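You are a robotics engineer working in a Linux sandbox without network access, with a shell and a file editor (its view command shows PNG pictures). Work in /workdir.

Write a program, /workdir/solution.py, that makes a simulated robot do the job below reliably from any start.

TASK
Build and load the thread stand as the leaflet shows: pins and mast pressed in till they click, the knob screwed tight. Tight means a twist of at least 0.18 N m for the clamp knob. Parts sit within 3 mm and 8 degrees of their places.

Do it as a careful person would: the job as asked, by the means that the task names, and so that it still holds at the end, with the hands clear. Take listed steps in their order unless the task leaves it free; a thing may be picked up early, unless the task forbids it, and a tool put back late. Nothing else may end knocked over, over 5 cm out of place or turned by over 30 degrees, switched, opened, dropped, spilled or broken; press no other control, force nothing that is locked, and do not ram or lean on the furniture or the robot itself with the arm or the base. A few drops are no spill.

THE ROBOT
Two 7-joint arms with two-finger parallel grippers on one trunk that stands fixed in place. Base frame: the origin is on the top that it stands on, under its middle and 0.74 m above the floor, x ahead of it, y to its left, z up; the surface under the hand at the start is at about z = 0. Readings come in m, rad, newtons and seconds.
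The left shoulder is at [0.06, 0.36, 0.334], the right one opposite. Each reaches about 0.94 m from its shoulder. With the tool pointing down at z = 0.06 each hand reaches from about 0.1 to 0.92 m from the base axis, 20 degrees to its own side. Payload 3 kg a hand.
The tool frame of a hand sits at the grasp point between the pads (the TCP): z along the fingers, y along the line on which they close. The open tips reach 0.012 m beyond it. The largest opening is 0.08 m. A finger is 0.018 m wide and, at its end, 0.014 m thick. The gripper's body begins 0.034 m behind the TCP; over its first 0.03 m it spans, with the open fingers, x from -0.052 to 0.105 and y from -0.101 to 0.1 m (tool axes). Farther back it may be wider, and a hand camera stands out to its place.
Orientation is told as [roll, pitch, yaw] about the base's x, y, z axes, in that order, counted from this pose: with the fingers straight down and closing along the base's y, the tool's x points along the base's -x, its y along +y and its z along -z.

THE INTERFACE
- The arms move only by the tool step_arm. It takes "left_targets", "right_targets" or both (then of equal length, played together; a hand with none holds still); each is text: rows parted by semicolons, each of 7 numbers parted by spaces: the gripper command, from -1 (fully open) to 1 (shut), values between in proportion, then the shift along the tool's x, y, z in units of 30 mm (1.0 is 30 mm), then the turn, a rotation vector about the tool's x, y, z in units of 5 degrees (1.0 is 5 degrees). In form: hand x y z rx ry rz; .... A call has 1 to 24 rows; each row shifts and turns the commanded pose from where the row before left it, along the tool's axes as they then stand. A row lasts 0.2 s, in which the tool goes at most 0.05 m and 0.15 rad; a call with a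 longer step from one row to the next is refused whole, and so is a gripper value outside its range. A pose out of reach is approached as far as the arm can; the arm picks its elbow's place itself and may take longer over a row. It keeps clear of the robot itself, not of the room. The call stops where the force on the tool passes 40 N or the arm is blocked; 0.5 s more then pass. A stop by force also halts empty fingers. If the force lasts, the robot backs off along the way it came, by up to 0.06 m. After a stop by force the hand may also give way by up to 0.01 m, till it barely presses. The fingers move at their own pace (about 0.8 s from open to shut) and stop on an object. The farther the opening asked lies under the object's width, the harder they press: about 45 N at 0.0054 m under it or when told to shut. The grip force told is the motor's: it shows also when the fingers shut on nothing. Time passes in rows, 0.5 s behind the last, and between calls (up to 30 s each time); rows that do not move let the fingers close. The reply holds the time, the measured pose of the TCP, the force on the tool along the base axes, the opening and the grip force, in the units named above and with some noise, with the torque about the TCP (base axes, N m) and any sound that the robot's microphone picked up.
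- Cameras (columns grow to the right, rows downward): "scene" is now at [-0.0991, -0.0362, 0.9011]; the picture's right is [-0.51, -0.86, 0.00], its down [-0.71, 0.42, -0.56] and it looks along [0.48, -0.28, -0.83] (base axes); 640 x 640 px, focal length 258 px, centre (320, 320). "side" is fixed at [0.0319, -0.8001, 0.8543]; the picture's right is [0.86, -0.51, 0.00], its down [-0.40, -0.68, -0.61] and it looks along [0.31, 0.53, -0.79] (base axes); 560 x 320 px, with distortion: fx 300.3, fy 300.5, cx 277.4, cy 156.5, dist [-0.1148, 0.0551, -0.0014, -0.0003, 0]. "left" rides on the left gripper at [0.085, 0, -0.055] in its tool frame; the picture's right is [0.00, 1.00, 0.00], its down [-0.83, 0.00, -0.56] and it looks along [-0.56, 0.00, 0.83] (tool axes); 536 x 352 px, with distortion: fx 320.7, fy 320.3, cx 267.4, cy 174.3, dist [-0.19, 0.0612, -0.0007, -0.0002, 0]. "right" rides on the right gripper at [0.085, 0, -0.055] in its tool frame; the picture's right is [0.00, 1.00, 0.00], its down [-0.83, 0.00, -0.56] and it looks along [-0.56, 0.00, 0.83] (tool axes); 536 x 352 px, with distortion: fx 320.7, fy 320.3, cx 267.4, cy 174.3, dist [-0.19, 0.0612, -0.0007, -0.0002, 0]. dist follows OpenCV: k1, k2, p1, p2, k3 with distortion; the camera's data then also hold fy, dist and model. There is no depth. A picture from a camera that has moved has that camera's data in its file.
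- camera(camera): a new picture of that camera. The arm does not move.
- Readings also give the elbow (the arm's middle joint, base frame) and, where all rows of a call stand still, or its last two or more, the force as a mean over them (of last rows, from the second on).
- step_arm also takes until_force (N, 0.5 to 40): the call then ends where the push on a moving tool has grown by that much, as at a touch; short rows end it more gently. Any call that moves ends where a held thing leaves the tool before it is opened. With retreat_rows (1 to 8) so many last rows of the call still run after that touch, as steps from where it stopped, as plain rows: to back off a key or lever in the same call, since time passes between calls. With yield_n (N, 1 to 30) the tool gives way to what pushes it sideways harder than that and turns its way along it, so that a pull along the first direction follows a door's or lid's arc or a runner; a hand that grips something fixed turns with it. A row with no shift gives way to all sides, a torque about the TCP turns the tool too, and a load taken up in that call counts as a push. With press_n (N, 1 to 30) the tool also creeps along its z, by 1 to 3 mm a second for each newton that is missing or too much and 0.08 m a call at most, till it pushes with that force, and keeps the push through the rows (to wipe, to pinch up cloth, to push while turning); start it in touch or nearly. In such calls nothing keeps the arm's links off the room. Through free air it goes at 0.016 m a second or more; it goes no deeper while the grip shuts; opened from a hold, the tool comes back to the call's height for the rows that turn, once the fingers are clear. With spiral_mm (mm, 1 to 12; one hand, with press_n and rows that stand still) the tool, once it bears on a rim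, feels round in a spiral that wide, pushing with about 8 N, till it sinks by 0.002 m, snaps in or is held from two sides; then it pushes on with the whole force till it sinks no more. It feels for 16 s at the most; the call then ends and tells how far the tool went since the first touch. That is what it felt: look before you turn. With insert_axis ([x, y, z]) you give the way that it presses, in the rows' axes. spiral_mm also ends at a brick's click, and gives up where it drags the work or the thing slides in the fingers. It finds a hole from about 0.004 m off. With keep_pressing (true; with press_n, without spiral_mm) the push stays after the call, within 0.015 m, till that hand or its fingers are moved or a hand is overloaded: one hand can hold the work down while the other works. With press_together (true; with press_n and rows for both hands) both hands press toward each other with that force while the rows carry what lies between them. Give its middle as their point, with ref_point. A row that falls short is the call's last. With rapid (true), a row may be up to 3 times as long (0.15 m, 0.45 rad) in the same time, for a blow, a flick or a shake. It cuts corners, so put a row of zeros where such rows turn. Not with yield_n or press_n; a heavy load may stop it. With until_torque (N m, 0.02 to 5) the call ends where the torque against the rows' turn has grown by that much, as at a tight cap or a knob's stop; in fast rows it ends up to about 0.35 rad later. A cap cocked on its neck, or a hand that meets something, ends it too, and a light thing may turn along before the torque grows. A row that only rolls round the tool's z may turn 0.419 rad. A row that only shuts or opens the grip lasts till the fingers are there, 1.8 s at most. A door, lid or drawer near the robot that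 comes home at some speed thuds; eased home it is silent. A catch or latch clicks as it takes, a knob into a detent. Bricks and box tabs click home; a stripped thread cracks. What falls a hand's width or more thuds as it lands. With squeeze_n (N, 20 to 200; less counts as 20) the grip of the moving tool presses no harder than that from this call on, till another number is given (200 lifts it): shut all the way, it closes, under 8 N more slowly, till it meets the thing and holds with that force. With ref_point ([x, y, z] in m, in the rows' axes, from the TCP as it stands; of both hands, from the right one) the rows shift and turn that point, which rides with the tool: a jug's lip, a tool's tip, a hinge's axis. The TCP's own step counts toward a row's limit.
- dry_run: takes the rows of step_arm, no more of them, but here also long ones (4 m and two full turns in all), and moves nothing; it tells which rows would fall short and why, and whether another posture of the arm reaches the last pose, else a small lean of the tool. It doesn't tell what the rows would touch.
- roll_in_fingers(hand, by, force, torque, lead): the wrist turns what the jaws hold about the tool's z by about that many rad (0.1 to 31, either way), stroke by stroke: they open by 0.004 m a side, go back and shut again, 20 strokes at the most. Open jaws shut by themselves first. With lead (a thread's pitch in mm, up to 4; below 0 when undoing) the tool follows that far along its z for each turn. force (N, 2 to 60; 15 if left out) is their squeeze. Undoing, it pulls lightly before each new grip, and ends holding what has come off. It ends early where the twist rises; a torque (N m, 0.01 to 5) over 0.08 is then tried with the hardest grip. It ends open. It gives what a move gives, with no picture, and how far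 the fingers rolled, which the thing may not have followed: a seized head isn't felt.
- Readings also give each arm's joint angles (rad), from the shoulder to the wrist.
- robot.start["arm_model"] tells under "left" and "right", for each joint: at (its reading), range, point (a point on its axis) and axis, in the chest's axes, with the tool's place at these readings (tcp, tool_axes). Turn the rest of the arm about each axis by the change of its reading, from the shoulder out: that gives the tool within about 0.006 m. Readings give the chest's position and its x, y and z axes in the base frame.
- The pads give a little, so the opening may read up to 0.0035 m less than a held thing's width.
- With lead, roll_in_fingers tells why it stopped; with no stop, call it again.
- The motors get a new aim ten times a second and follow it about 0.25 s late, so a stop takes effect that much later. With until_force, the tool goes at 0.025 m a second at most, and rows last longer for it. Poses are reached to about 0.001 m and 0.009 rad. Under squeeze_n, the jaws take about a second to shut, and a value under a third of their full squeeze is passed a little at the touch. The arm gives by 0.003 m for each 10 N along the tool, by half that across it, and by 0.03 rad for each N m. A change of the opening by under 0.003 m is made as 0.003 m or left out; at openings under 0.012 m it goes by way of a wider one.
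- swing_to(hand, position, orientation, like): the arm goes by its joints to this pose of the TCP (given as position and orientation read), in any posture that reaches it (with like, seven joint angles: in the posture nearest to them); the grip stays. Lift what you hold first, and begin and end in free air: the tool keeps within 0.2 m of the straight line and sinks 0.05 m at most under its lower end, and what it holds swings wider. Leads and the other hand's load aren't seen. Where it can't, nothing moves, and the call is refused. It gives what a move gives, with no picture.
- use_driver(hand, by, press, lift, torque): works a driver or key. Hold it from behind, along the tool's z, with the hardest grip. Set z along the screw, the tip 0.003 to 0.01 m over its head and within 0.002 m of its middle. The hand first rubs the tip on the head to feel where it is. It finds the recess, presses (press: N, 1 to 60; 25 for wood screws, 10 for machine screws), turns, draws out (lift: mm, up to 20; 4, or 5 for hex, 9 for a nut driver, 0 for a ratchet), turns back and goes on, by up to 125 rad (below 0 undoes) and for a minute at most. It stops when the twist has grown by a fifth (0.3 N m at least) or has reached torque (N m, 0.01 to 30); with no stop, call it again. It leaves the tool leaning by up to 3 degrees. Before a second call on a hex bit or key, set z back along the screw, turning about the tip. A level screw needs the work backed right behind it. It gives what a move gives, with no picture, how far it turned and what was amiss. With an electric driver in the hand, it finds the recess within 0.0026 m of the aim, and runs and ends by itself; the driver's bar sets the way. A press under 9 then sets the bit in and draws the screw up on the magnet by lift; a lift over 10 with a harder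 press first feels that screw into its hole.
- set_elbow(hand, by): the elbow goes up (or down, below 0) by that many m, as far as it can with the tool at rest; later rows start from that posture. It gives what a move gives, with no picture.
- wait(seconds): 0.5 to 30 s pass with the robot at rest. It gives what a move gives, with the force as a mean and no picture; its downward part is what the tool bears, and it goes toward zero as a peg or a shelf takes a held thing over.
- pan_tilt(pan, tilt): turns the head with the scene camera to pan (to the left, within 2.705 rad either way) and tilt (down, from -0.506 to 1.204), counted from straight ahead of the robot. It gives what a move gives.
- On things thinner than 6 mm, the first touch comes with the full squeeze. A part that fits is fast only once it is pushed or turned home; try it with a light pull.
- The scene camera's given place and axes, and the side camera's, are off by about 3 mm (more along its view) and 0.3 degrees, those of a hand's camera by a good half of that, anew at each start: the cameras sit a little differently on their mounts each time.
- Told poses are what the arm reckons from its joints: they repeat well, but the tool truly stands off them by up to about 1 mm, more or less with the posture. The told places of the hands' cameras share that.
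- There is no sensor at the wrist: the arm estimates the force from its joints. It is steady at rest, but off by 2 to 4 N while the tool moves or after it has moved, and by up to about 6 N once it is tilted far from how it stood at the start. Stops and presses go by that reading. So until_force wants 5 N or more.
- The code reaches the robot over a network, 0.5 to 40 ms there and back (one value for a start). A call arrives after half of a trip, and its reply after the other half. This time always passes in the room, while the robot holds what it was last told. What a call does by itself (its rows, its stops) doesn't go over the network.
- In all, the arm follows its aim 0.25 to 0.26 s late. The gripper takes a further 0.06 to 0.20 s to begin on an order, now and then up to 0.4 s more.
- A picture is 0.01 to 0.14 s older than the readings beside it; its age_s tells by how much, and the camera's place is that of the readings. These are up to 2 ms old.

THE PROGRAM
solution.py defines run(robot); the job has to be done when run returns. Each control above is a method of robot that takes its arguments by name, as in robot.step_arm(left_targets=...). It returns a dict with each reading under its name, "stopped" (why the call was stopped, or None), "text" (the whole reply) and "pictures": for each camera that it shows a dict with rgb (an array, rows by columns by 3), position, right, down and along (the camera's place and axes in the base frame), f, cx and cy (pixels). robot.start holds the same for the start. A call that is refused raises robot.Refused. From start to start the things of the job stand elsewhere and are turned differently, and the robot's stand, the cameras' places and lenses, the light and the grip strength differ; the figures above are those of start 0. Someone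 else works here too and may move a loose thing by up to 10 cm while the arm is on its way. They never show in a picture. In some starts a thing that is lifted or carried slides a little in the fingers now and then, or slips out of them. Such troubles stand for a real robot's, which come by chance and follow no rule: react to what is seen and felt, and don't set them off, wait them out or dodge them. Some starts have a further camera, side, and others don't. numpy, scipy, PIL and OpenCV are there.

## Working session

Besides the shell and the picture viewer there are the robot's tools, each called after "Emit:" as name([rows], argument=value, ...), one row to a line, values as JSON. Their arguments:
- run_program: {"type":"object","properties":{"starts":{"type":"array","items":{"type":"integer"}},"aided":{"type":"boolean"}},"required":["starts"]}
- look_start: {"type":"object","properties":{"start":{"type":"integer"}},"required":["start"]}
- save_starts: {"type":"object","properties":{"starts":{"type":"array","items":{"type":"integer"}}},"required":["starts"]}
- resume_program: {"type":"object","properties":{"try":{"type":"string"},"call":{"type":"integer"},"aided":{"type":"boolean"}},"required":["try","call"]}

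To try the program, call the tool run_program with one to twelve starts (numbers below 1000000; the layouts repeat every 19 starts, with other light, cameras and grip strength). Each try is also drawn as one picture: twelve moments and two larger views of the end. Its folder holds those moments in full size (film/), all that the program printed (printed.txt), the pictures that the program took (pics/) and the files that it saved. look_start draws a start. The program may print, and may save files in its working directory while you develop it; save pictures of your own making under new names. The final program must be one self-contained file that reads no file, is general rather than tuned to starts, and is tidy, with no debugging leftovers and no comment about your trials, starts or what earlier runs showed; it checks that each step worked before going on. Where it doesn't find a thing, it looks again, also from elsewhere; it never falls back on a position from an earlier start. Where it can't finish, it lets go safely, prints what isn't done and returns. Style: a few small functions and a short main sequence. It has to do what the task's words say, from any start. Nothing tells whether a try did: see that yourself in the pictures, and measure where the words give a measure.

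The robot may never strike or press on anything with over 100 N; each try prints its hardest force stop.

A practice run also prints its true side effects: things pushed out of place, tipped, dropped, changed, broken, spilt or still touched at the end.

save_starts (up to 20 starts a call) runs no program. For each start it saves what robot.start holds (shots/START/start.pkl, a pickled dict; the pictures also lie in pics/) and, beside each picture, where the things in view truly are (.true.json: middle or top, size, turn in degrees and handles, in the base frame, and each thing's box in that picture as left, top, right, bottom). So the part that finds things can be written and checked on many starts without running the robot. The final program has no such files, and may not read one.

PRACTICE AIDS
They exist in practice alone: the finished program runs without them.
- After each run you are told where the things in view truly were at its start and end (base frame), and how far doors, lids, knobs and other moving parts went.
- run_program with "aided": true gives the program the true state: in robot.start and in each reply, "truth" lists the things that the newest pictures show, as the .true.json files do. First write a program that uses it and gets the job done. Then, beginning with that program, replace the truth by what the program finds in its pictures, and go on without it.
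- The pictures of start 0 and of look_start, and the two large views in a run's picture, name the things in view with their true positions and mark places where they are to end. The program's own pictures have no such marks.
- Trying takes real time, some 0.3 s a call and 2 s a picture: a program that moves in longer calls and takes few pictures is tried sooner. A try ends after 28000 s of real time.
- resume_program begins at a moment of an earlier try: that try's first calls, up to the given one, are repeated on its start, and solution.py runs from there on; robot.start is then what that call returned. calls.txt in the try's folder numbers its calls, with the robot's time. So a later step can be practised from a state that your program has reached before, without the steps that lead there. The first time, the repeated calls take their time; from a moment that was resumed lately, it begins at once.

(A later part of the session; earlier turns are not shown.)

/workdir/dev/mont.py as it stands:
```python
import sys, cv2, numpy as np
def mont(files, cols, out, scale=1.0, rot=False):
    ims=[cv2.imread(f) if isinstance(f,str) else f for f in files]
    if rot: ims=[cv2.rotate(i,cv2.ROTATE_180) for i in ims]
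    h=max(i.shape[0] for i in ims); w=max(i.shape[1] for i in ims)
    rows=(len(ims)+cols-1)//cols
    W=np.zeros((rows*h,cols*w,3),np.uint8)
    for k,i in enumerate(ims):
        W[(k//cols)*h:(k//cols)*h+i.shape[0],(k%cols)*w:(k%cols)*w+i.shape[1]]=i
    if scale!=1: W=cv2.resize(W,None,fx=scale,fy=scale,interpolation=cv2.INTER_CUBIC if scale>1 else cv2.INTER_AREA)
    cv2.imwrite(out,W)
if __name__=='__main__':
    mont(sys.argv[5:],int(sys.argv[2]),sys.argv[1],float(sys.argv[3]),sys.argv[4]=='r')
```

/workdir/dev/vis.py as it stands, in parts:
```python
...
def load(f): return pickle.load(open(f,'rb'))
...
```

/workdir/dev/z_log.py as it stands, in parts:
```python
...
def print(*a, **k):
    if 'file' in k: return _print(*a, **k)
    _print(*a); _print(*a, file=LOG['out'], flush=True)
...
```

```bash
cd /workdir; cut -c1-210 runs/013_start100/log.txt | head -220
```

```text
[  32]   see k006 base 0.62 ['0.40'] [0.2618, 0.0043, -0.002] yaw -91.9 tilt 0.0 err [-0.2, -0.7, -2.0]
[  72] mount right 0.7316 [-0.0004, -0.0022, 0.0014]
[ 100] mount left 0.7138 [0.0006, -0.003, 0.0009]
[ 100]   see k014 base 0.68  [0.261, 0.0052, -0.002] yaw -91.7 tilt 0.0 err [-1.0, 0.2, -2.0]
[ 100]   see k014 tray 0.56 ['0.53'] [0.3257, -0.2489, -0.001] yaw -0.1 tilt 0.0 err [0.7, 1.1, -8.0]
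[ 100]   see k014 tray 0.53 ['0.48'] [0.3245, 0.2801, -0.001] yaw 0.6 tilt 0.0 err [-0.5, 0.1, -1.0]
[ 100]   see k014 leaflet 0.24 NO ['0.22'] [0.1913, -0.1091, 0.0] yaw -0.7 tilt 0.0 err [-303.3, -55.3, 0.0]
[ 100]   see k014 rack 0.46 ['0.15'] [0.3243, -0.2498, -0.001] yaw -0.2 tilt 0.0 err [-0.7, 0.2, -1.0]
[ 100]   see k014 red cone 0.54 ['0.10'] [0.323, 0.3249, 0.0043] yaw -0.0 tilt 0.1 err [-1.9, 0.9, 0.3]
[ 100]   see k014 blue cone 0.49 ['0.15'] [0.2327, 0.3238, 0.0046] yaw -0.0 tilt 0.4 err [-2.6, -0.2, 0.6]
[ 100]   see k014 cream cone 0.54 ['0.25'] [0.4131, 0.3249, 0.004] yaw 0.0 tilt 0.1 err [-2.0, 0.9, 0.0]
[ 100]   see k014 holder 0.66 ['0.64'] [0.3935, 0.0739, -0.002] yaw -0.0 tilt 0.1 err [-1.5, 1.0, -2.0]
[ 100]   see k014 holder 0.64 ['0.62'] [0.3235, 0.2367, 0.0023] yaw -0.0 tilt 0.1 err [-1.5, 0.7, -1.7]
[ 100]   see k014 holder 0.62 ['0.20'] [0.2336, 0.2362, 0.0015] yaw -0.0 tilt 0.0 err [-1.4, 0.2, -2.5]
[ 100]   see k014 guide 0.68 ['0.49'] [0.2994, -0.32, 0.0115] yaw 5.5 tilt 11.3 err [-0.7, 0.6, -1.4]
[ 100]   see k014 mast 0.40  [0.4192, -0.2049, 0.003] yaw 90.9 tilt 0.2 err [-1.0, -0.2, -1.0]
[ 100]   see k014 knob 0.61 ['0.26'] [0.4292, -0.2951, 0.0016] yaw 0.0 tilt 0.0 err [-0.8, -0.1, -2.4]
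[ 100]   see k014 pin 0.42 ['0.41'] [0.2294, -0.2049, 0.0029] yaw -0.2 tilt 0.2 err [-0.8, 0.1, -1.1]
[ 100]   see k014 pin 0.41 ['0.41'] [0.2895, -0.2054, 0.0027] yaw -0.2 tilt 0.4 err [-0.8, -0.3, -1.3]
[ 100]   see k014 pin 0.41  [0.3495, -0.2053, 0.0027] yaw -0.2 tilt 0.3 err [-0.7, -0.2, -1.3]
[ 100] == pin left cost 0.033 direct [-1.19, 0.61, 0.08, -0.39, 0.01, 0.0] [-0.97, 0.33, 0.09, -0.11, 0.0, 0.0]
[ 135]   see k015 pin 0.49  [0.2896, -0.2048, 0.0028] yaw -0.2 tilt 0.3 err [-0.6, 0.1, -1.2]
[ 149]   see k016 base 0.67  [0.2615, 0.0056, -0.002] yaw -91.8 tilt 0.0 err [-0.5, 0.6, -2.0]
[ 156] down [0.0004, 0.0003, 0.0047]
[ 157] step_arm ['heard: snap']
[ 160]   see k017 pin 0.47  [0.2447, 0.0892, 0.0063] yaw 28.2 tilt 1.1 err [-1.0, -2.1, -5.7]
pin: it does not sit right
[ 160] RETRY
[ 169]   see k020 base 0.67  [0.2603, 0.0052, -0.002] yaw -91.7 tilt 0.0 err [-1.7, 0.2, -2.0]
[ 169]   see k020 pin 0.43 ['0.37'] [0.2443, 0.0907, 0.01] yaw -91.7 tilt 1.0 err [-1.0, 0.4, -2.0]
[ 169] == pin left cost 0.255 direct [-1.22, 0.61, 0.08, 1.74, 0.0, 0.2] [-1.17, 0.43, 0.09, 0.09, 0.0, 0.2]
[ 175]   see k021 pin 0.55  [0.2276, -0.2037, 0.0028] yaw -0.2 tilt 0.1 err [-2.4, 1.4, -1.2]
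[ 187]   see k022 base 0.69  [0.2614, 0.006, -0.002] yaw -91.8 tilt 0.0 err [-0.6, 1.0, -2.0]
[ 191] down [0.0006, 0.0003, 0.0111]
[ 196] step_arm ['the left tool went since the first touch: [0.0005, 0.0003, -0.0035]', 'heard: snap', 'stopped in row 5 (left hand): it sank and bears again, or is held from two sides; the commanded pose is no
[ 197] spiral [0.001, 0.0004, 0.0012]
[ 200]   see k023 pin 0.51  [0.2419, 0.0052, 0.0103] yaw -91.8 tilt 0.6 err [-0.4, 0.5, -1.7]
[ 200] == pin left cost 0.4177 direct [-1.2, 0.68, 0.08, -0.11, 0.01, 0.4] [-1.24, 0.55, 0.09, 0.43, -0.0, 0.4]
[ 204]   see k024 pin 0.50  [0.3503, -0.2032, 0.0026] yaw -0.2 tilt 0.1 err [0.3, 1.9, -1.4]
[ 212] step_arm ['stopped in row 1 (left hand): the held thing left the tool; the commanded pose is now the measured one']
pin: the left arm did not get there (stopped in row 1 (left hand): the held thing left the tool; the commanded pose is now the measured one)
[ 212] RETRY
[ 235]   see k027 base 0.65  [0.2612, 0.005, -0.002] yaw -91.9 tilt 0.0 err [-0.8, -0.0, -2.0]
[ 235]   see k027 pin 0.30 ['0.14'] [0.3488, -0.2052, 0.0026] yaw -0.2 tilt 0.4 err [-1.3, 0.0, -1.4]
[ 242] == pin left cost 0.4173 direct [-1.2, 0.68, 0.08, -0.11, 0.0, 0.4] [-1.25, 0.55, 0.09, 0.43, -0.0, 0.4]
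[ 251]   see k028 pin 0.50  [0.3502, -0.2038, 0.0025] yaw -0.2 tilt 0.3 err [0.3, 1.4, -1.5]
[ 266]   see k029 base 0.63  [0.2609, 0.0063, -0.002] yaw -91.6 tilt 0.0 err [-1.1, 1.3, -2.0]
[ 271] down [0.0003, -0.0002, 0.0047]
[ 272] step_arm ['heard: snap']
[ 275]   see k030 pin 0.46  [0.239, -0.0798, 0.0077] yaw 28.4 tilt 0.1 err [0.1, 0.2, -4.3]
[ 286] == holder right cost 0.0068 direct [0.92, 0.55, 0.02, -0.13, 0.0, 0.0] [1.18, 0.49, 0.07, 0.1, 0.0, 0.0]
[ 295]   see k031 holder 0.65  [0.3945, 0.0736, -0.003] yaw 0.0 tilt 0.1 err [-0.5, 0.6, -3.0]
[ 304]   see k032 base 0.59  [0.2618, 0.0054, -0.002] yaw -91.6 tilt 0.0 err [-0.2, 0.4, -2.0]
[ 314] down [-0.0005, 0.0002, 0.0007]
[ 316]   see k033 holder 0.54  [0.244, 0.0926, 0.0198] yaw 28.4 tilt 0.2 err [0.0, 1.6, -4.2]
[ 316] == holder right cost 0.4856 direct [1.16, 0.65, 0.02, -0.37, 0.0, 0.0] [1.11, 0.41, 0.07, -0.09, 0.0, 0.0]
[ 320]   see k034 holder 0.62  [0.3251, 0.2365, 0.0017] yaw 0.0 tilt 0.1 err [0.1, 0.5, -2.3]
[ 330]   see k035 base 0.62  [0.2614, 0.0053, -0.002] yaw -91.7 tilt 0.0 err [-0.6, 0.3, -2.0]
[ 340] down [-0.0, 0.0001, 0.0005]
[ 342]   see k036 holder 0.50  [0.2419, 0.0063, 0.0212] yaw 13.3 tilt 0.1 err [-0.1, 1.3, -2.8]
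[ 351] == holder left cost 1.5138 direct [-0.77, 0.32, 0.02, 0.51, -0.0, 0.6] [-1.21, 0.59, 0.07, 0.66, -0.0, 0.6]
[ 358]   see k037 holder 0.49  [0.2337, 0.2378, 0.0029] yaw -0.0 tilt 0.2 err [-1.2, 1.9, -1.1]
[ 370]   see k038 base 0.65  [0.2605, 0.0065, -0.002] yaw -91.7 tilt 0.0 err [-1.5, 1.5, -2.0]
[ 376] down [0.0001, 0.0003, -0.0003]
[ 378]   see k039 holder 0.43  [0.2385, -0.0788, 0.0227] yaw -16.7 tilt 0.2 err [-0.5, 1.2, -1.3]
[ 378] == red cone left cost 0.4698 direct [-0.15, 0.31, 0.08, 0.67, -0.0, 0.2] [-1.06, 0.35, 0.1, -0.02, -0.0, 0.2]
[ 382]   see k040 red cone 0.44  [0.3233, 0.3249, 0.0045] yaw 0.0 tilt 0.4 err [-1.4, 0.9, 0.5]
[ 398]   see k041 base 0.48  [0.2618, 0.0054, -0.002] yaw -91.6 tilt 0.0 err [-0.2, 0.4, -2.0]
[ 407] down [0.0001, 0.0002, 0.0022]
[ 409]   see k042 red cone 0.43  [0.244, 0.0932, 0.028] yaw -91.6 tilt 0.5 err [-0.1, 1.6, -1.0]
[ 409] == cream cone left cost 0.0036 direct [-0.1, 0.35, 0.08, 0.1, 0.0, -0.0] [-1.1, 0.4, 0.1, 0.02, 0.0, 0.0]
[ 413]   see k043 cream cone 0.44  [0.414, 0.3248, 0.0035] yaw 0.0 tilt 0.2 err [-0.8, 0.8, -0.5]
[ 424]   see k044 base 0.67  [0.2612, 0.0053, -0.002] yaw -91.5 tilt 0.0 err [-0.8, 0.3, -2.0]
[ 432] down [0.0005, -0.0007, 0.0015]
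[ 434]   see k045 cream cone 0.44  [0.2412, 0.0058, 0.0287] yaw -61.5 tilt 0.2 err [-0.8, 0.7, -0.3]
[ 444] == blue cone right cost 0.7419 direct [1.22, 0.67, 0.08, 0.35, -0.0, -0.4] [0.76, 0.34, 0.1, 1.05, 0.0, -0.4]
blue cone: the right arm did not get there (out of reach)
[ 457] RETRY
[ 475]   see k048 base 0.63  [0.2609, 0.0056, -0.002] yaw -91.7 tilt 0.0 err [-1.1, 0.6, -2.0]
[ 475]   see k048 blue cone 0.48 ['0.00'] [0.2335, 0.3242, 0.005] yaw -0.0 tilt 0.3 err [-1.7, 0.1, 1.0]
[ 482] == blue cone right cost 0.7419 direct [1.22, 0.67, 0.08, 0.35, -0.01, -0.4] [0.76, 0.34, 0.1, 1.04, 0.0, -0.4]
blue cone: the right arm did not get there (out of reach)
[ 494] RETRY
[ 514]   see k051 base 0.60  [0.2609, 0.0055, -0.002] yaw -91.8 tilt 0.0 err [-1.1, 0.5, -2.0]
[ 514]   see k051 blue cone 0.45 ['0.00'] [0.2336, 0.3241, 0.0052] yaw -0.0 tilt 0.4 err [-1.8, -0.1, 1.2]
[ 520] == blue cone right cost 0.7418 direct [1.22, 0.67, 0.08, 0.35, -0.01, -0.4] [0.76, 0.34, 0.1, 1.04, -0.0, -0.4]
blue cone: the right arm did not get there (out of reach)
[ 533] RETRY
[ 553]   see k054 base 0.63  [0.2611, 0.0054, -0.002] yaw -91.7 tilt 0.0 err [-0.9, 0.4, -2.0]
[ 553]   see k054 blue cone 0.47 ['0.00'] [0.2338, 0.3242, 0.0052] yaw -0.0 tilt 0.5 err [-1.6, 0.1, 1.2]
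[ 576]   see k060 base 0.71  [0.2611, 0.0049, -0.002] yaw -91.7 tilt 0.0 err [-0.9, -0.1, -2.0]
[ 576]   see k060 tray 0.58  [0.3257, -0.25, -0.001] yaw 0.1 tilt 0.0 err [0.7, 0.0, -8.0]
[ 576]   see k060 tray 0.61  [0.3251, 0.2801, -0.001] yaw 0.3 tilt 0.0 err [0.1, 0.1, -1.0]
[ 576]   see k060 leaflet 0.21 NO ['0.21'] [0.0558, -0.171, 0.0] yaw 0.1 tilt 0.0 err [-438.7, -115.8, 0.0]
[ 576]   see k060 rack 0.47 ['0.13'] [0.3241, -0.2498, -0.001] yaw -0.2 tilt 0.0 err [-0.9, 0.2, -1.0]
[ 576]   see k060 blue cone 0.49  [0.2336, 0.3242, 0.0059] yaw 0.0 tilt 0.5 err [-1.8, 0.2, 1.9]
[ 576]   see k060 guide 0.69  [0.2993, -0.3201, 0.0108] yaw 5.6 tilt 12.3 err [-0.7, -0.5, -2.6]
[ 576]   see k060 mast 0.40  [0.4205, -0.205, 0.003] yaw 89.4 tilt 0.8 err [-0.9, -0.0, -1.0]
[ 576]   see k060 knob 0.58  [0.4289, -0.2952, 0.0008] yaw 0.0 tilt 0.0 err [-1.1, -0.2, -3.2]
[ 576] == blue cone right cost 0.7419 direct [1.22, 0.67, 0.08, 0.35, -0.01, -0.39] [0.76, 0.34, 0.1, 1.05, 0.0, -0.4]
blue cone: the right arm did not get there (out of reach)
[ 603] RETRY
[ 622]   see k063 base 0.57  [0.2611, 0.0111, -0.002] yaw -91.7 tilt 0.0 err [-0.9, 6.1, -2.0]
[ 622]   see k063 blue cone 0.49 ['0.00'] [0.2338, 0.3242, 0.0069] yaw 0.0 tilt 0.4 err [-1.6, 0.3, 2.9]
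[ 646]   see k069 base 0.68  [0.2614, 0.005, -0.002] yaw -91.7 tilt 0.0 err [-0.6, 0.0, -2.0]
[ 646]   see k069 tray 0.59  [0.325, -0.2489, -0.001] yaw -0.2 tilt 0.0 err [0.0, 1.1, -8.0]
[ 646]   see k069 tray 0.61  [0.3249, 0.28, -0.001] yaw 0.3 tilt 0.0 err [-0.1, 0.0, -1.0]
[ 646]   see k069 leaflet 0.75  [0.4963, -0.0556, 0.0] yaw 0.5 tilt 0.0 err [1.8, 0.2, -0.0]
[ 646]   see k069 rack 0.51 ['0.13'] [0.324, -0.2497, -0.001] yaw -0.1 tilt 0.0 err [-1.0, 0.3, -1.0]
[ 646]   see k069 blue cone 0.48  [0.2333, 0.3237, 0.0072] yaw 0.0 tilt 0.7 err [-2.3, -0.1, 3.2]
[ 646]   see k069 guide 0.69  [0.2991, -0.3198, 0.0112] yaw 5.6 tilt 12.0 err [-0.9, -0.3, -2.1]
[ 646]   see k069 mast 0.40  [0.4201, -0.2054, 0.003] yaw 90.1 tilt 0.7 err [-1.3, 0.0, -1.0]
[ 646]   see k069 knob 0.61  [0.4288, -0.295, 0.0014] yaw 0.0 tilt 0.0 err [-1.2, 0.0, -2.6]
[ 646] == blue cone right cost 0.7418 direct [1.22, 0.67, 0.08, 0.35, -0.01, -0.39] [0.76, 0.34, 0.1, 1.04, -0.0, -0.4]
[ 675]   see k070 blue cone 0.40  [0.2318, 0.3282, 0.0068] yaw 0.0 tilt 0.7 err [-3.7, 4.6, 2.8]
[ 687]   see k071 base 0.44  [0.2612, 0.0048, -0.002] yaw -92.2 tilt 0.0 err [-0.8, -0.2, -2.0]
[ 694] down [-0.0008, 0.0002, 0.0054]
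[ 697]   see k072 blue cone 0.38  [0.2375, -0.0804, 0.0272] yaw 12.8 tilt 0.2 err [-1.6, 1.8, -1.8]
[ 707] == mast left cost 0.0112 direct [-1.01, 0.67, 0.19, 0.22, 0.01, -0.0] [-0.97, 0.43, 0.2, 0.15, 0.0, 0.0]
[ 716]   see k073 mast 0.54  [0.4188, -0.1996, 0.003] yaw 89.3 tilt 0.8 err [-0.8, 3.8, -1.0]
[ 730]   see k074 base 0.52  [0.2615, 0.0051, -0.002] yaw -91.6 tilt 0.0 err [-0.5, 0.1, -2.0]
[ 734] down [0.0, -0.0003, 0.0267]
[ 752] spiral [0.0033, -0.0001, 0.0268]
[ 770] spiral [0.0043, 0.007, 0.0258]
mast: the mast does not go in
[ 776] RETRY
[ 792]   see k077 base 0.70  [0.2607, 0.0051, -0.002] yaw -91.5 tilt 0.0 err [-1.3, 0.1, -2.0]
[ 792]   see k077 mast 0.15 NO ['0.11'] [0.4152, -0.2047, 0.003] yaw 85.5 tilt 1.3 err [-2.5, -114.9, 94.0]
[ 792]   see k077 mast 0.19 NO ['0.18'] [0.4287, -0.1445, 0.0] yaw 6.8 tilt 3.1 err [4.3, -57.4, 90.8]
[ 825]   see k083 base 0.70  [0.2608, 0.0051, -0.002] yaw -91.8 tilt 0.0 err [-1.2, 0.1, -2.0]
[ 825]   see k083 tray 0.57  [0.3252, -0.2493, -0.001] yaw -0.2 tilt 0.0 err [0.2, 0.7, -8.0]
[ 825]   see k083 tray 0.59  [0.3253, 0.28, -0.001] yaw 0.5 tilt 0.0 err [0.3, -0.0, -1.0]
[ 825]   see k083 leaflet 0.77  [0.4968, -0.056, 0.0] yaw 0.4 tilt 0.0 err [2.3, -0.4, -0.0]
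[ 825]   see k083 rack 0.47 ['0.14'] [0.3237, -0.2496, -0.001] yaw -0.3 tilt 0.0 err [-1.3, 0.4, -1.0]
[ 825]   see k083 guide 0.68  [0.2988, -0.3196, 0.0111] yaw 5.5 tilt 13.1 err [-1.3, 0.9, -2.8]
[ 825]   see k083 mast 0.21 NO  [0.4146, -0.2077, 0.003] yaw 91.4 tilt 2.1 err [-9.4, -117.0, 93.9]
[ 825]   see k083 mast 0.33 ['0.31'] [0.3242, 0.4795, 0.0] yaw 89.1 tilt 3.6 err [-102.7, 570.9, 90.8]
[ 825]   see k083 knob 0.59  [0.4285, -0.2949, 0.0008] yaw 0.0 tilt 0.0 err [-1.5, 0.1, -3.2]
[ 851] == mast left cost 0.6549 direct [0.78, 0.34, 0.19, 1.54, -0.07, 0.6] [-1.1, 0.53, 0.2, 0.29, 0.0, 0.6]
[ 856]   see k084 mast 0.30  [0.3313, 0.4803, 0.0] yaw 93.2 tilt 4.4 err [-96.4, 574.9, 90.7]
[ 856] == mast left cost 0.5362 direct [0.68, 0.31, 0.19, -1.42, 0.07, -0.34] [-0.87, 0.38, 0.2, 0.06, -0.0, -0.3]
[ 862]   see k085 mast 0.17 NO  [0.3351, 0.4802, 0.0] yaw 90.2 tilt 5.9 err [-96.2, 570.2, 90.4]
mast: the mast is no longer where it was
[ 862] RETRY
[ 870]   see k088 base 0.52  [0.2652, 0.0115, -0.002] yaw -90.1 tilt 0.0 err [3.2, 6.5, -2.0]
[ 870]   see k088 mast 0.09 NO ['0.00'] [0.3372, 0.4784, 0.0] yaw 89.9 tilt 3.6 err [-89.4, 571.5, 90.8]
[ 870]   see k088 mast 0.14 NO ['0.12'] [0.4249, 0.4023, 0.0] yaw 113.2 tilt 3.8 err [3.0, 500.3, 90.8]
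[ 901]   see k094 base 0.69  [0.2609, 0.0049, -0.002] yaw -91.7 tilt 0.0 err [-1.1, -0.1, -2.0]
[ 901]   see k094 tray 0.55  [0.3252, -0.2502, -0.001] yaw -0.1 tilt 0.0 err [0.2, -0.2, -8.0]
[ 901]   see k094 tray 0.60  [0.3248, 0.2799, -0.001] yaw 0.3 tilt 0.0 err [-0.2, -0.1, -1.0]
[ 901]   see k094 leaflet 0.80  [0.4966, -0.0556, 0.0] yaw 0.4 tilt 0.0 err [2.1, 0.1, -0.0]
[ 901]   see k094 rack 0.47 ['0.16'] [0.3236, -0.2497, -0.001] yaw -0.1 tilt 0.0 err [-1.4, 0.3, -1.0]
[ 901]   see k094 guide 0.66  [0.299, -0.3197, 0.0118] yaw 5.5 tilt 13.1 err [-1.0, 0.9, -2.2]
[ 901]   see k094 mast 0.48 ['0.21'] [0.33, 0.4713, 0.0] yaw 91.2 tilt 5.8 err [-100.3, 566.6, 90.4]
[ 901]   see k094 knob 0.60  [0.4285, -0.295, 0.0006] yaw 0.0 tilt 0.0 err [-1.5, -0.0, -3.4]
[ 908] == mast left cost 0.6549 direct [0.81, 0.34, 0.19, 1.54, -0.1, 0.64] [-1.1, 0.53, 0.2, 0.29, 0.0, 0.6]
[ 912]   see k095 mast 0.31  [0.3327, 0.4695, 0.0] yaw 91.7 tilt 6.6 err [-96.5, 569.4, 90.3]
mast: the fingers missed the mast
[ 922] RETRY
[ 931]   see k098 base 0.40 NO  [0.2722, 0.0102, -0.002] yaw -85.4 tilt 0.0 err [10.2, 5.2, -2.0]
[ 954]   see k104 base 0.70  [0.2614, 0.0048, -0.002] yaw -91.8 tilt 0.0 err [-0.6, -0.2, -2.0]
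[ 954]   see k104 tray 0.55  [0.3243, -0.2494, -0.001] yaw 0.1 tilt 0.0 err [-0.7, 0.6, -8.0]
[ 954]   see k104 tray 0.56  [0.3249, 0.2796, -0.001] yaw 0.3 tilt 0.0 err [-0.1, -0.4, -1.0]
[ 954]   see k104 leaflet 0.72  [0.4959, -0.0555, 0.0] yaw 0.3 tilt 0.0 err [1.4, 0.0, -0.0]
[ 954]   see k104 rack 0.47 ['0.16'] [0.3236, -0.2496, -0.001] yaw -0.2 tilt 0.0 err [-1.4, 0.4, -1.0]
[ 954]   see k104 guide 0.66  [0.2989, -0.3196, 0.0117] yaw 5.5 tilt 12.0 err [-1.1, 0.9, -1.7]
[ 954]   see k104 mast 0.19 NO  [0.4143, -0.2052, 0.003] yaw 86.9 tilt 1.6 err [-6.3, -111.1, 94.0]
[ 954]   see k104 mast 0.39 ['0.37'] [0.5128, -0.2599, 0.0] yaw 7.7 tilt 4.1 err [99.0, -174.0, 90.7]
[ 954]   see k104 knob 0.59  [0.4282, -0.295, 0.0015] yaw 0.0 tilt 0.0 err [-1.8, 0.0, -2.5]
[ 954] == mast right cost 0.0314 direct [0.17, 0.48, 0.19, -0.82, 0.05, 0.05] [0.98, 0.44, 0.2, -0.22, 0.0, 0.0]
[ 977]   see k105 mast 0.32  [0.5287, -0.2574, 0.0] yaw 1.9 tilt 3.9 err [114.2, -171.6, 90.7]
[ 977] == mast right cost 0.0344 direct [0.17, 0.5, 0.19, -0.92, 0.05, 0.05] [0.98, 0.44, 0.2, -0.22, 0.0, 0.0]
[ 978]   see k106 mast 0.44  [0.5268, -0.2597, 0.0] yaw 0.2 tilt 3.1 err [112.4, -171.1, 90.8]
mast: the fingers missed the mast
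[ 986] RETRY
[ 991]   see k109 base 0.77  [0.2604, 0.0048, -0.002] yaw -91.9 tilt 0.0 err [-1.6, -0.2, -2.0]
[ 991]   see k109 mast 0.11 NO ['0.06'] [0.4235, -0.2083, 0.003] yaw 84.6 tilt 1.9 err [-0.2, -116.7, 93.9]
[ 991]   see k109 mast 0.27 NO ['0.26'] [0.3872, -0.4028, 0.0] yaw 52.6 tilt 2.3 err [-29.4, -309.0, 90.9]
[1032]   see k115 base 0.70  [0.2614, 0.0049, -0.002] yaw -91.8 tilt 0.0 err [-0.6, -0.1, -2.0]
[1032]   see k115 tray 0.59  [0.3244, -0.2492, -0.001] yaw -0.2 tilt 0.0 err [-0.6, 0.8, -8.0]
[1032]   see k115 tray 0.58  [0.3252, 0.2805, -0.001] yaw 0.3 tilt 0.0 err [0.2, 0.5, -1.0]
[1032]   see k115 leaflet 0.74  [0.4961, -0.0554, 0.0] yaw 0.4 tilt 0.0 err [1.6, 0.3, -0.0]
[1032]   see k115 rack 0.49 ['0.16'] [0.3236, -0.2495, -0.001] yaw -0.2 tilt 0.0 err [-1.4, 0.5, -1.0]
[1032]   see k115 guide 0.68  [0.2991, -0.3194, 0.012] yaw 5.6 tilt 12.6 err [-1.0, 1.1, -1.7]
[1032]   see k115 mast 0.19 NO  [0.4147, -0.2056, 0.003] yaw 89.0 tilt 1.3 err [-6.3, -112.2, 94.0]
[1032]   see k115 mast 0.34 ['0.27'] [0.5095, -0.2663, 0.0] yaw 143.3 tilt 6.1 err [100.1, -180.3, 90.4]
[1032]   see k115 knob 0.61  [0.4283, -0.2948, 0.0021] yaw 0.0 tilt 0.0 err [-1.7, 0.2, -1.9]
[1032] == mast right cost 0.0536 direct [0.15, 0.49, 0.19, 1.56, 0.02, -0.1] [0.98, 0.44, 0.2, -0.22, 0.0, 0.0]
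[1055]   see k116 mast 0.13 NO  [0.4987, -0.2737, 0.0] yaw 142.6 tilt 6.3 err [89.0, -189.3, 90.3]
mast: the mast is no longer where it was
[1055] RETRY
[1064]   see k119 base 0.46  [0.2673, 0.0048, -0.002] yaw -91.8 tilt 0.0 err [5.3, -0.2, -2.0]
[1064]   see k119 mast 0.17 NO ['0.07'] [0.5094, -0.2698, 0.0] yaw 149.2 tilt 4.0 err [95.2, -183.8, 90.7]
[1064]   see k119 mast 0.31 ['0.29'] [0.5354, -0.1516, 0.0] yaw 87.2 tilt 3.1 err [119.1, -65.4, 90.8]
[1104]   see k125 base 0.69  [0.2608, 0.005, -0.002] yaw -91.9 tilt 0.0 err [-1.2, -0.0, -2.0]
[1104]   see k125 tray 0.57  [0.3254, -0.2493, -0.001] yaw 0.2 tilt 0.0 err [0.4, 0.7, -8.0]
[1104]   see k125 tray 0.59  [0.325, 0.2799, -0.001] yaw 0.4 tilt 0.0 err [0.0, -0.1, -1.0]
[1104]   see k125 leaflet 0.79  [0.4967, -0.0554, 0.0] yaw 0.4 tilt 0.0 err [2.1, 0.3, -0.0]
[1104]   see k125 rack 0.49 ['0.15'] [0.3238, -0.2496, -0.001] yaw -0.1 tilt 0.0 err [-1.2, 0.4, -1.0]
[1104]   see k125 guide 0.66  [0.2993, -0.3196, 0.0116] yaw 5.5 tilt 13.1 err [-0.8, 0.9, -2.3]
[1104]   see k125 mast 0.21 NO ['0.00'] [0.4145, -0.2072, 0.003] yaw 92.0 tilt 2.0 err [-7.0, -112.7, 93.9]
[1104]   see k125 mast 0.31 ['0.30'] [0.1052, 0.4061, 0.0] yaw 42.4 tilt 2.4 err [-319.3, 498.3, 90.9]
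[1104]   see k125 knob 0.58  [0.4283, -0.2948, 0.0015] yaw 0.0 tilt 0.0 err [-1.7, 0.2, -2.5]
mast: no way to carry the mast
[1104] RETRY
[1156]   see k131 base 0.70  [0.2614, 0.0049, -0.002] yaw -91.8 tilt 0.0 err [-0.6, -0.1, -2.0]
[1156]   see k131 tray 0.56  [0.3244, -0.2493, -0.001] yaw -0.1 tilt 0.0 err [-0.6, 0.7, -8.0]
[1156]   see k131 tray 0.56  [0.325, 0.2801, -0.001] yaw 0.3 tilt 0.0 err [-0.0, 0.1, -1.0]
[1156]   see k131 leaflet 0.74  [0.4961, -0.0553, 0.0] yaw 0.4 tilt 0.0 err [1.6, 0.4, -0.0]
[1156]   see k131 rack 0.48 ['0.19'] [0.3236, -0.2495, -0.001] yaw -0.2 tilt 0.0 err [-1.4, 0.5, -1.0]
[1156]   see k131 guide 0.66  [0.2991, -0.3196, 0.0116] yaw 5.5 tilt 12.4 err [-1.0, 0.9, -2.0]
[1156]   see k131 mast 0.19 NO ['0.15'] [0.4146, -0.2054, 0.003] yaw 87.4 tilt 1.2 err [-6.3, -112.2, 94.0]
[1156]   see k131 mast 0.43 ['0.33'] [0.5144, 0.149, 0.0] yaw -4.8 tilt 3.1 err [98.1, 244.8, 90.8]
[1156]   see k131 knob 0.61  [0.4284, -0.2948, 0.0017] yaw 0.0 tilt 0.0 err [-1.6, 0.2, -2.3]
[1179] == mast left cost 0.0374 direct [-0.39, 0.51, 0.19, 1.1, -0.05, 0.03] [-0.97, 0.43, 0.2, 0.15, 0.0, 0.0]
[1186]   see k132 mast 0.46  [0.5108, 0.1478, 0.0] yaw -5.3 tilt 4.4 err [97.2, 244.5, 90.7]
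mast: the fingers missed the mast
[1197] RETRY
[1204]   see k135 base 0.73  [0.2601, 0.0052, -0.002] yaw -91.6 tilt 0.0 err [-1.9, 0.2, -2.0]
[1204]   see k135 mast 0.11 NO ['0.11'] [0.3099, 0.0109, 0.01] yaw -89.2 tilt 1.0 err [-108.5, 100.8, 101.0]
```

```bash
cd /workdir; cat dev/vt.py dev/kv.py dev/dims.py; ls runs runs/013_start100 | head -60; python3 - <<'E'
import json
print(json.dumps(json.load(open('shots/0/pics/000_scene.true.json')) if False else '',indent=0))
E
ls shots/0 shots/0/pics
```

```text
import sys, glob, pickle, time
import numpy as np, cv2
sys.path.insert(0,'/workdir/dev')
for m in ('a_geo','b_arm','c_shape','e_see'): exec(open('/workdir/dev/%s.py'%m).read())
from kv import kload
from mont import mont
KIND = {'thread stand base': 'base', 'cone holder': 'holder', 'thread guide': 'guide', 'spool pin': 'pin', 'guide mast': 'mast', 'clamp knob': 'knob',
         'red thread cone': 'cone', 'blue thread cone': 'cone', 'cream thread cone': 'cone', 'pin tray': 'pin tray', 'cone tray': 'cone tray', 'thread stand leaflet': 'leaflet'}
def tpose(t):
    k = KIND[t['name']]; c, a = np.array(t['centre']), np.radians(t['yaw'])
    if k == 'guide': return pose(c - 0.006 * UP + spin(a) @ [0, 0.030, 0], spin(a))
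    if 'tray' in k: return pose([c[0], c[1], 0], spin(wrap(2*(a + np.pi / 2))/2))
    if k == 'leaflet': return pose([c[0] - 0.0965, c[1], 0], spin(a + np.pi / 2))
    return pose(c - {'base':.019,'pin':.046,'holder':.015,'cone':.048,'mast':.111,'knob':.009}[k] * UP, spin(a))
class FakeArm:
    def __init__(s, side): s.side = side; s.mount = np.eye(4)
def getview(f, arms):
    d = kload(f); a = arms[d['side']]; a.pose, a.width = d['tool'], d['width']
    v = View(d['pic'], a); v.d = d; v.f = f
    v.truth = [(KIND[t['name']], tpose(t), t) for t in d['truth'] or [] if t['name'] in KIND]
    return v
def newarms(): return {s: FakeArm(s) for s in ('left','right')}
def overlay(v, items, z=3, crop=None, gamma=0.6, rot=True):
    im = (255*(v.picture['rgb'][:,:,::-1]/255.)**gamma).astype(np.uint8)
    im = cv2.resize(im, None, fx=z, fy=z, interpolation=cv2.INTER_CUBIC)
    allp=[]
    for shape, T, *c in items:
        p, n, l = v.edges(shape, T)
        if not len(p): continue
        uv = v.project(apply(inv(v.pose) @ T, p)); ok = sample(v.free, uv[None])[0] > .99
        for q in (uv[ok] + .5) * z - .5:
            im[int(round(q[1])), int(round(q[0]))] = c[0] if c else (0,0,255); allp.append(q)
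            if z<=2: im[int(round(q[1]))+1, int(round(q[0]))] = c[0] if c else (0,0,255)
    if crop and allp:
        allp=np.array(allp); c=((allp.min(0)+allp.max(0))/2).astype(int); w,h=crop
        x0=int(np.clip(c[0]-w//2,0,im.shape[1]-w)); y0=int(np.clip(c[1]-h//2,0,im.shape[0]-h)); im=im[y0:y0+h,x0:x0+w]
    return cv2.rotate(im, cv2.ROTATE_180) if rot else im
MS = np.r_[[.002]*3,[.003]*3]
FLAT = np.array([.01,.01,0,0,0,.1])
def calibrate(run, arms, quiet=False):
    vs = [getview(f, arms) for f in sorted(glob.glob(run+'/k*_calib.pkl')+glob.glob(run+'/k*_survey.pkl'))]
    B0 = [T for v in vs for k,T,t in v.truth if k=='base'][0]
    out={}
    for s,a in arms.items():
        mine=[v for v in vs if v.arm is a]
        T,sc,n,m = fit(SHAPES['base'], mine, B0, FLAT, reaches=(6,6,4,3,2,1.5,1,1), mount_slack=MS)
        a.mount = a.mount @ m; out[s]=T
        if not quiet: print(run[-8:], s, 'err mm', ((T-B0)[:3,3]*1e3).round(1), 'deg %.1f'%np.degrees(wrap(heading(T)-heading(B0))), 'score %.2f'%sc, int(n), 'mount', (m[:3,3]*1e3).round(1), np.degrees(Rotation.from_matrix(m[:3,:3]).as_rotvec()).round(2))
    return vs,out
RUNS = ['runs/011_start1']+sorted(glob.glob('runs/012_start*'))
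def allviews(run):
    arms=newarms(); calibrate(run,arms,True)
    return [getview(f,arms) for f in sorted(glob.glob(run+'/k*.pkl'))]
def groups_of(kind, vs, maxd=0.5):
    out={}
    for v in vs:
        tag=v.f.split('_',2)[-1][:-4]
        for k,T,t in v.truth:
            if k!=kind or np.linalg.norm(T[:3,3]-v.pose[:3,3])>maxd: continue
            if ('up_' in v.f or 'over_' in v.f) and np.linalg.norm(T[:2,3]-v.tool[:2,3])<0.05 and kind in v.f: continue
            key=(t['name'],)+tuple(np.round(T[:3,3]/0.004+.37).astype(int))
            out.setdefault(key,dict(views=[],T=T,t=t,others=[(SHAPES[k2],T2) for k2,T2,t2 in v.truth if t2 is not t and k2 in SHAPES]))['views'].append(v)
    return list(out.values())
import sys, pickle, cv2, numpy as np, glob
sys.path.insert(0,'/workdir/dev')
from mont import mont
def kload(f):
    d = pickle.load(open(f,'rb')); d['pic']['rgb'] = cv2.imdecode(d['pic']['rgb'], 1); return d
if __name__=='__main__':
    out, cols, scale = sys.argv[1], int(sys.argv[2]), float(sys.argv[3])
    ims=[]
    for f in sys.argv[4:]:
        im = kload(f)['pic']['rgb'][:,:,::-1].copy()
        im = cv2.rotate(im, cv2.ROTATE_180)
        cv2.putText(im, f.split('/')[-2][-8:]+' '+f.split('/')[-1][:-4], (3,12), 0, 0.4, (0,0,255), 1)
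        ims.append(im)
    mont(ims, cols, out, scale)
from vt import *
def tune(build, dims, groups, slack, mslack=0, iters=(3,2,2,1.5,1.5,1,1,1), dsig=0.002):
    """groups: list of dict(views, T, others). joint GN over dims + per-group params"""
    names=list(dims); d0=np.array([dims[k] for k in names]); d=d0.copy()
    scale=np.r_[slack,np.broadcast_to(mslack,6)]; free=np.flatnonzero(scale); nf=len(free)
    X=np.zeros((len(groups),12))
    for reach in iters:
        sh=build(**dict(zip(names,d))); dP=[]
        for k in range(len(d)):
            e=d.copy(); e[k]+=1e-7; s2=build(**dict(zip(names,e)))
            if s2.points.shape!=sh.points.shape:
                e[k]-=2e-7; s2=build(**dict(zip(names,e))); dP.append((sh.points-s2.points)/1e-7)
            else: dP.append((s2.points-sh.points)/1e-7)
        N=len(d)+nf*len(groups); A=np.eye(N); b=np.r_[-(d-d0)/dsig, -X[:,free].ravel()]; tot=sh_=0
        for g,G in enumerate(groups):
            ab=pose(G['T'][:3,3])
            def M(v,x): return inv(v.pose@nudge(x[6:]*scale[6:]))@ab@nudge(x[:6]*scale[:6])@inv(ab)@G['T']
            G['fit']=T=ab@nudge(X[g,:6]*scale[:6])@inv(ab)@G['T']
            for v in G['views']:
                eye=v.pose[:3,3]; i=sh.outline(apply(inv(T),eye))
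                for o,w in G.get('others',()): i=i[~o.hides(apply(inv(w)@T,sh.points[i]),apply(inv(w),eye))]
                if not len(i): continue
                P=sh.points[i]; m=M(v,X[g]); uv=v.project(apply(m,P)); al=(v.project(apply(m,P+1e-4*sh.along[i]))-uv)/1e-4
                n=unit(al)[:,::-1]*[1,-1]; L=np.linalg.norm(al,axis=1)*sh.length[i]*(sample(v.free,uv[None])[0]>.99)
                off,mer=v.nearest_edge(uv,n,reach)
                J=np.column_stack([((v.project(apply(m,P+q[i]*1e-5))-uv)*n).sum(1)/1e-5*dsig for q in dP]+[((v.project(apply(M(v,X[g]+.01*np.eye(12)[k]),P))-uv)*n).sum(1)/.01 for k in free])
                idx=np.r_[np.arange(len(d)), len(d)+g*nf+np.arange(nf)]
                W=J.T*mer*np.minimum(L,3)/4; A[np.ix_(idx,idx)]+=W@J; b[idx]+=W@off; tot+=L@mer; sh_+=L.sum()
        s=np.linalg.solve(A,b); d+=s[:len(d)]*dsig; X[:,free]+=s[len(d):].reshape(len(groups),nf)
    print('score %.3f'%(tot/sh_), {k:round(float(x),4) for k,x in zip(names,d)})
    return dict(zip(names,d)), X*scale
runs:
002_start15
003_start15
004_start3
005_start3
006_start15
007_start15
008_start15
009_start15
010_start15
011_start1
012_start100
012_start101
012_start102
012_start103
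012_start104
012_start105
013_start100
013_start105

runs/013_start100:
calls.txt
calls_full.txt
film
film.png
k001.pkl
k002.pkl
k003.pkl
k004.pkl
k005.pkl
k006.pkl
k007.pkl
k008.pkl
k009.pkl
k010.pkl
k011.pkl
k012.pkl
k013.pkl
k014.pkl
k015.pkl
k016.pkl
k017.pkl
k018.pkl
k019.pkl
k020.pkl
k021.pkl
k022.pkl
k023.pkl
k024.pkl
k025.pkl
k026.pkl
k027.pkl
k028.pkl
k029.pkl
k030.pkl
k031.pkl
k032.pkl
k033.pkl
k034.pkl
k035.pkl
""
shots/0:
pics
start.pkl

shots/0/pics:
000_left.json
000_left.png
000_left.true.json
000_right.json
000_right.png
000_right.true.json
000_scene.json
000_scene.png
000_scene.true.json
000_side.json
000_side.png
000_side.true.json
```

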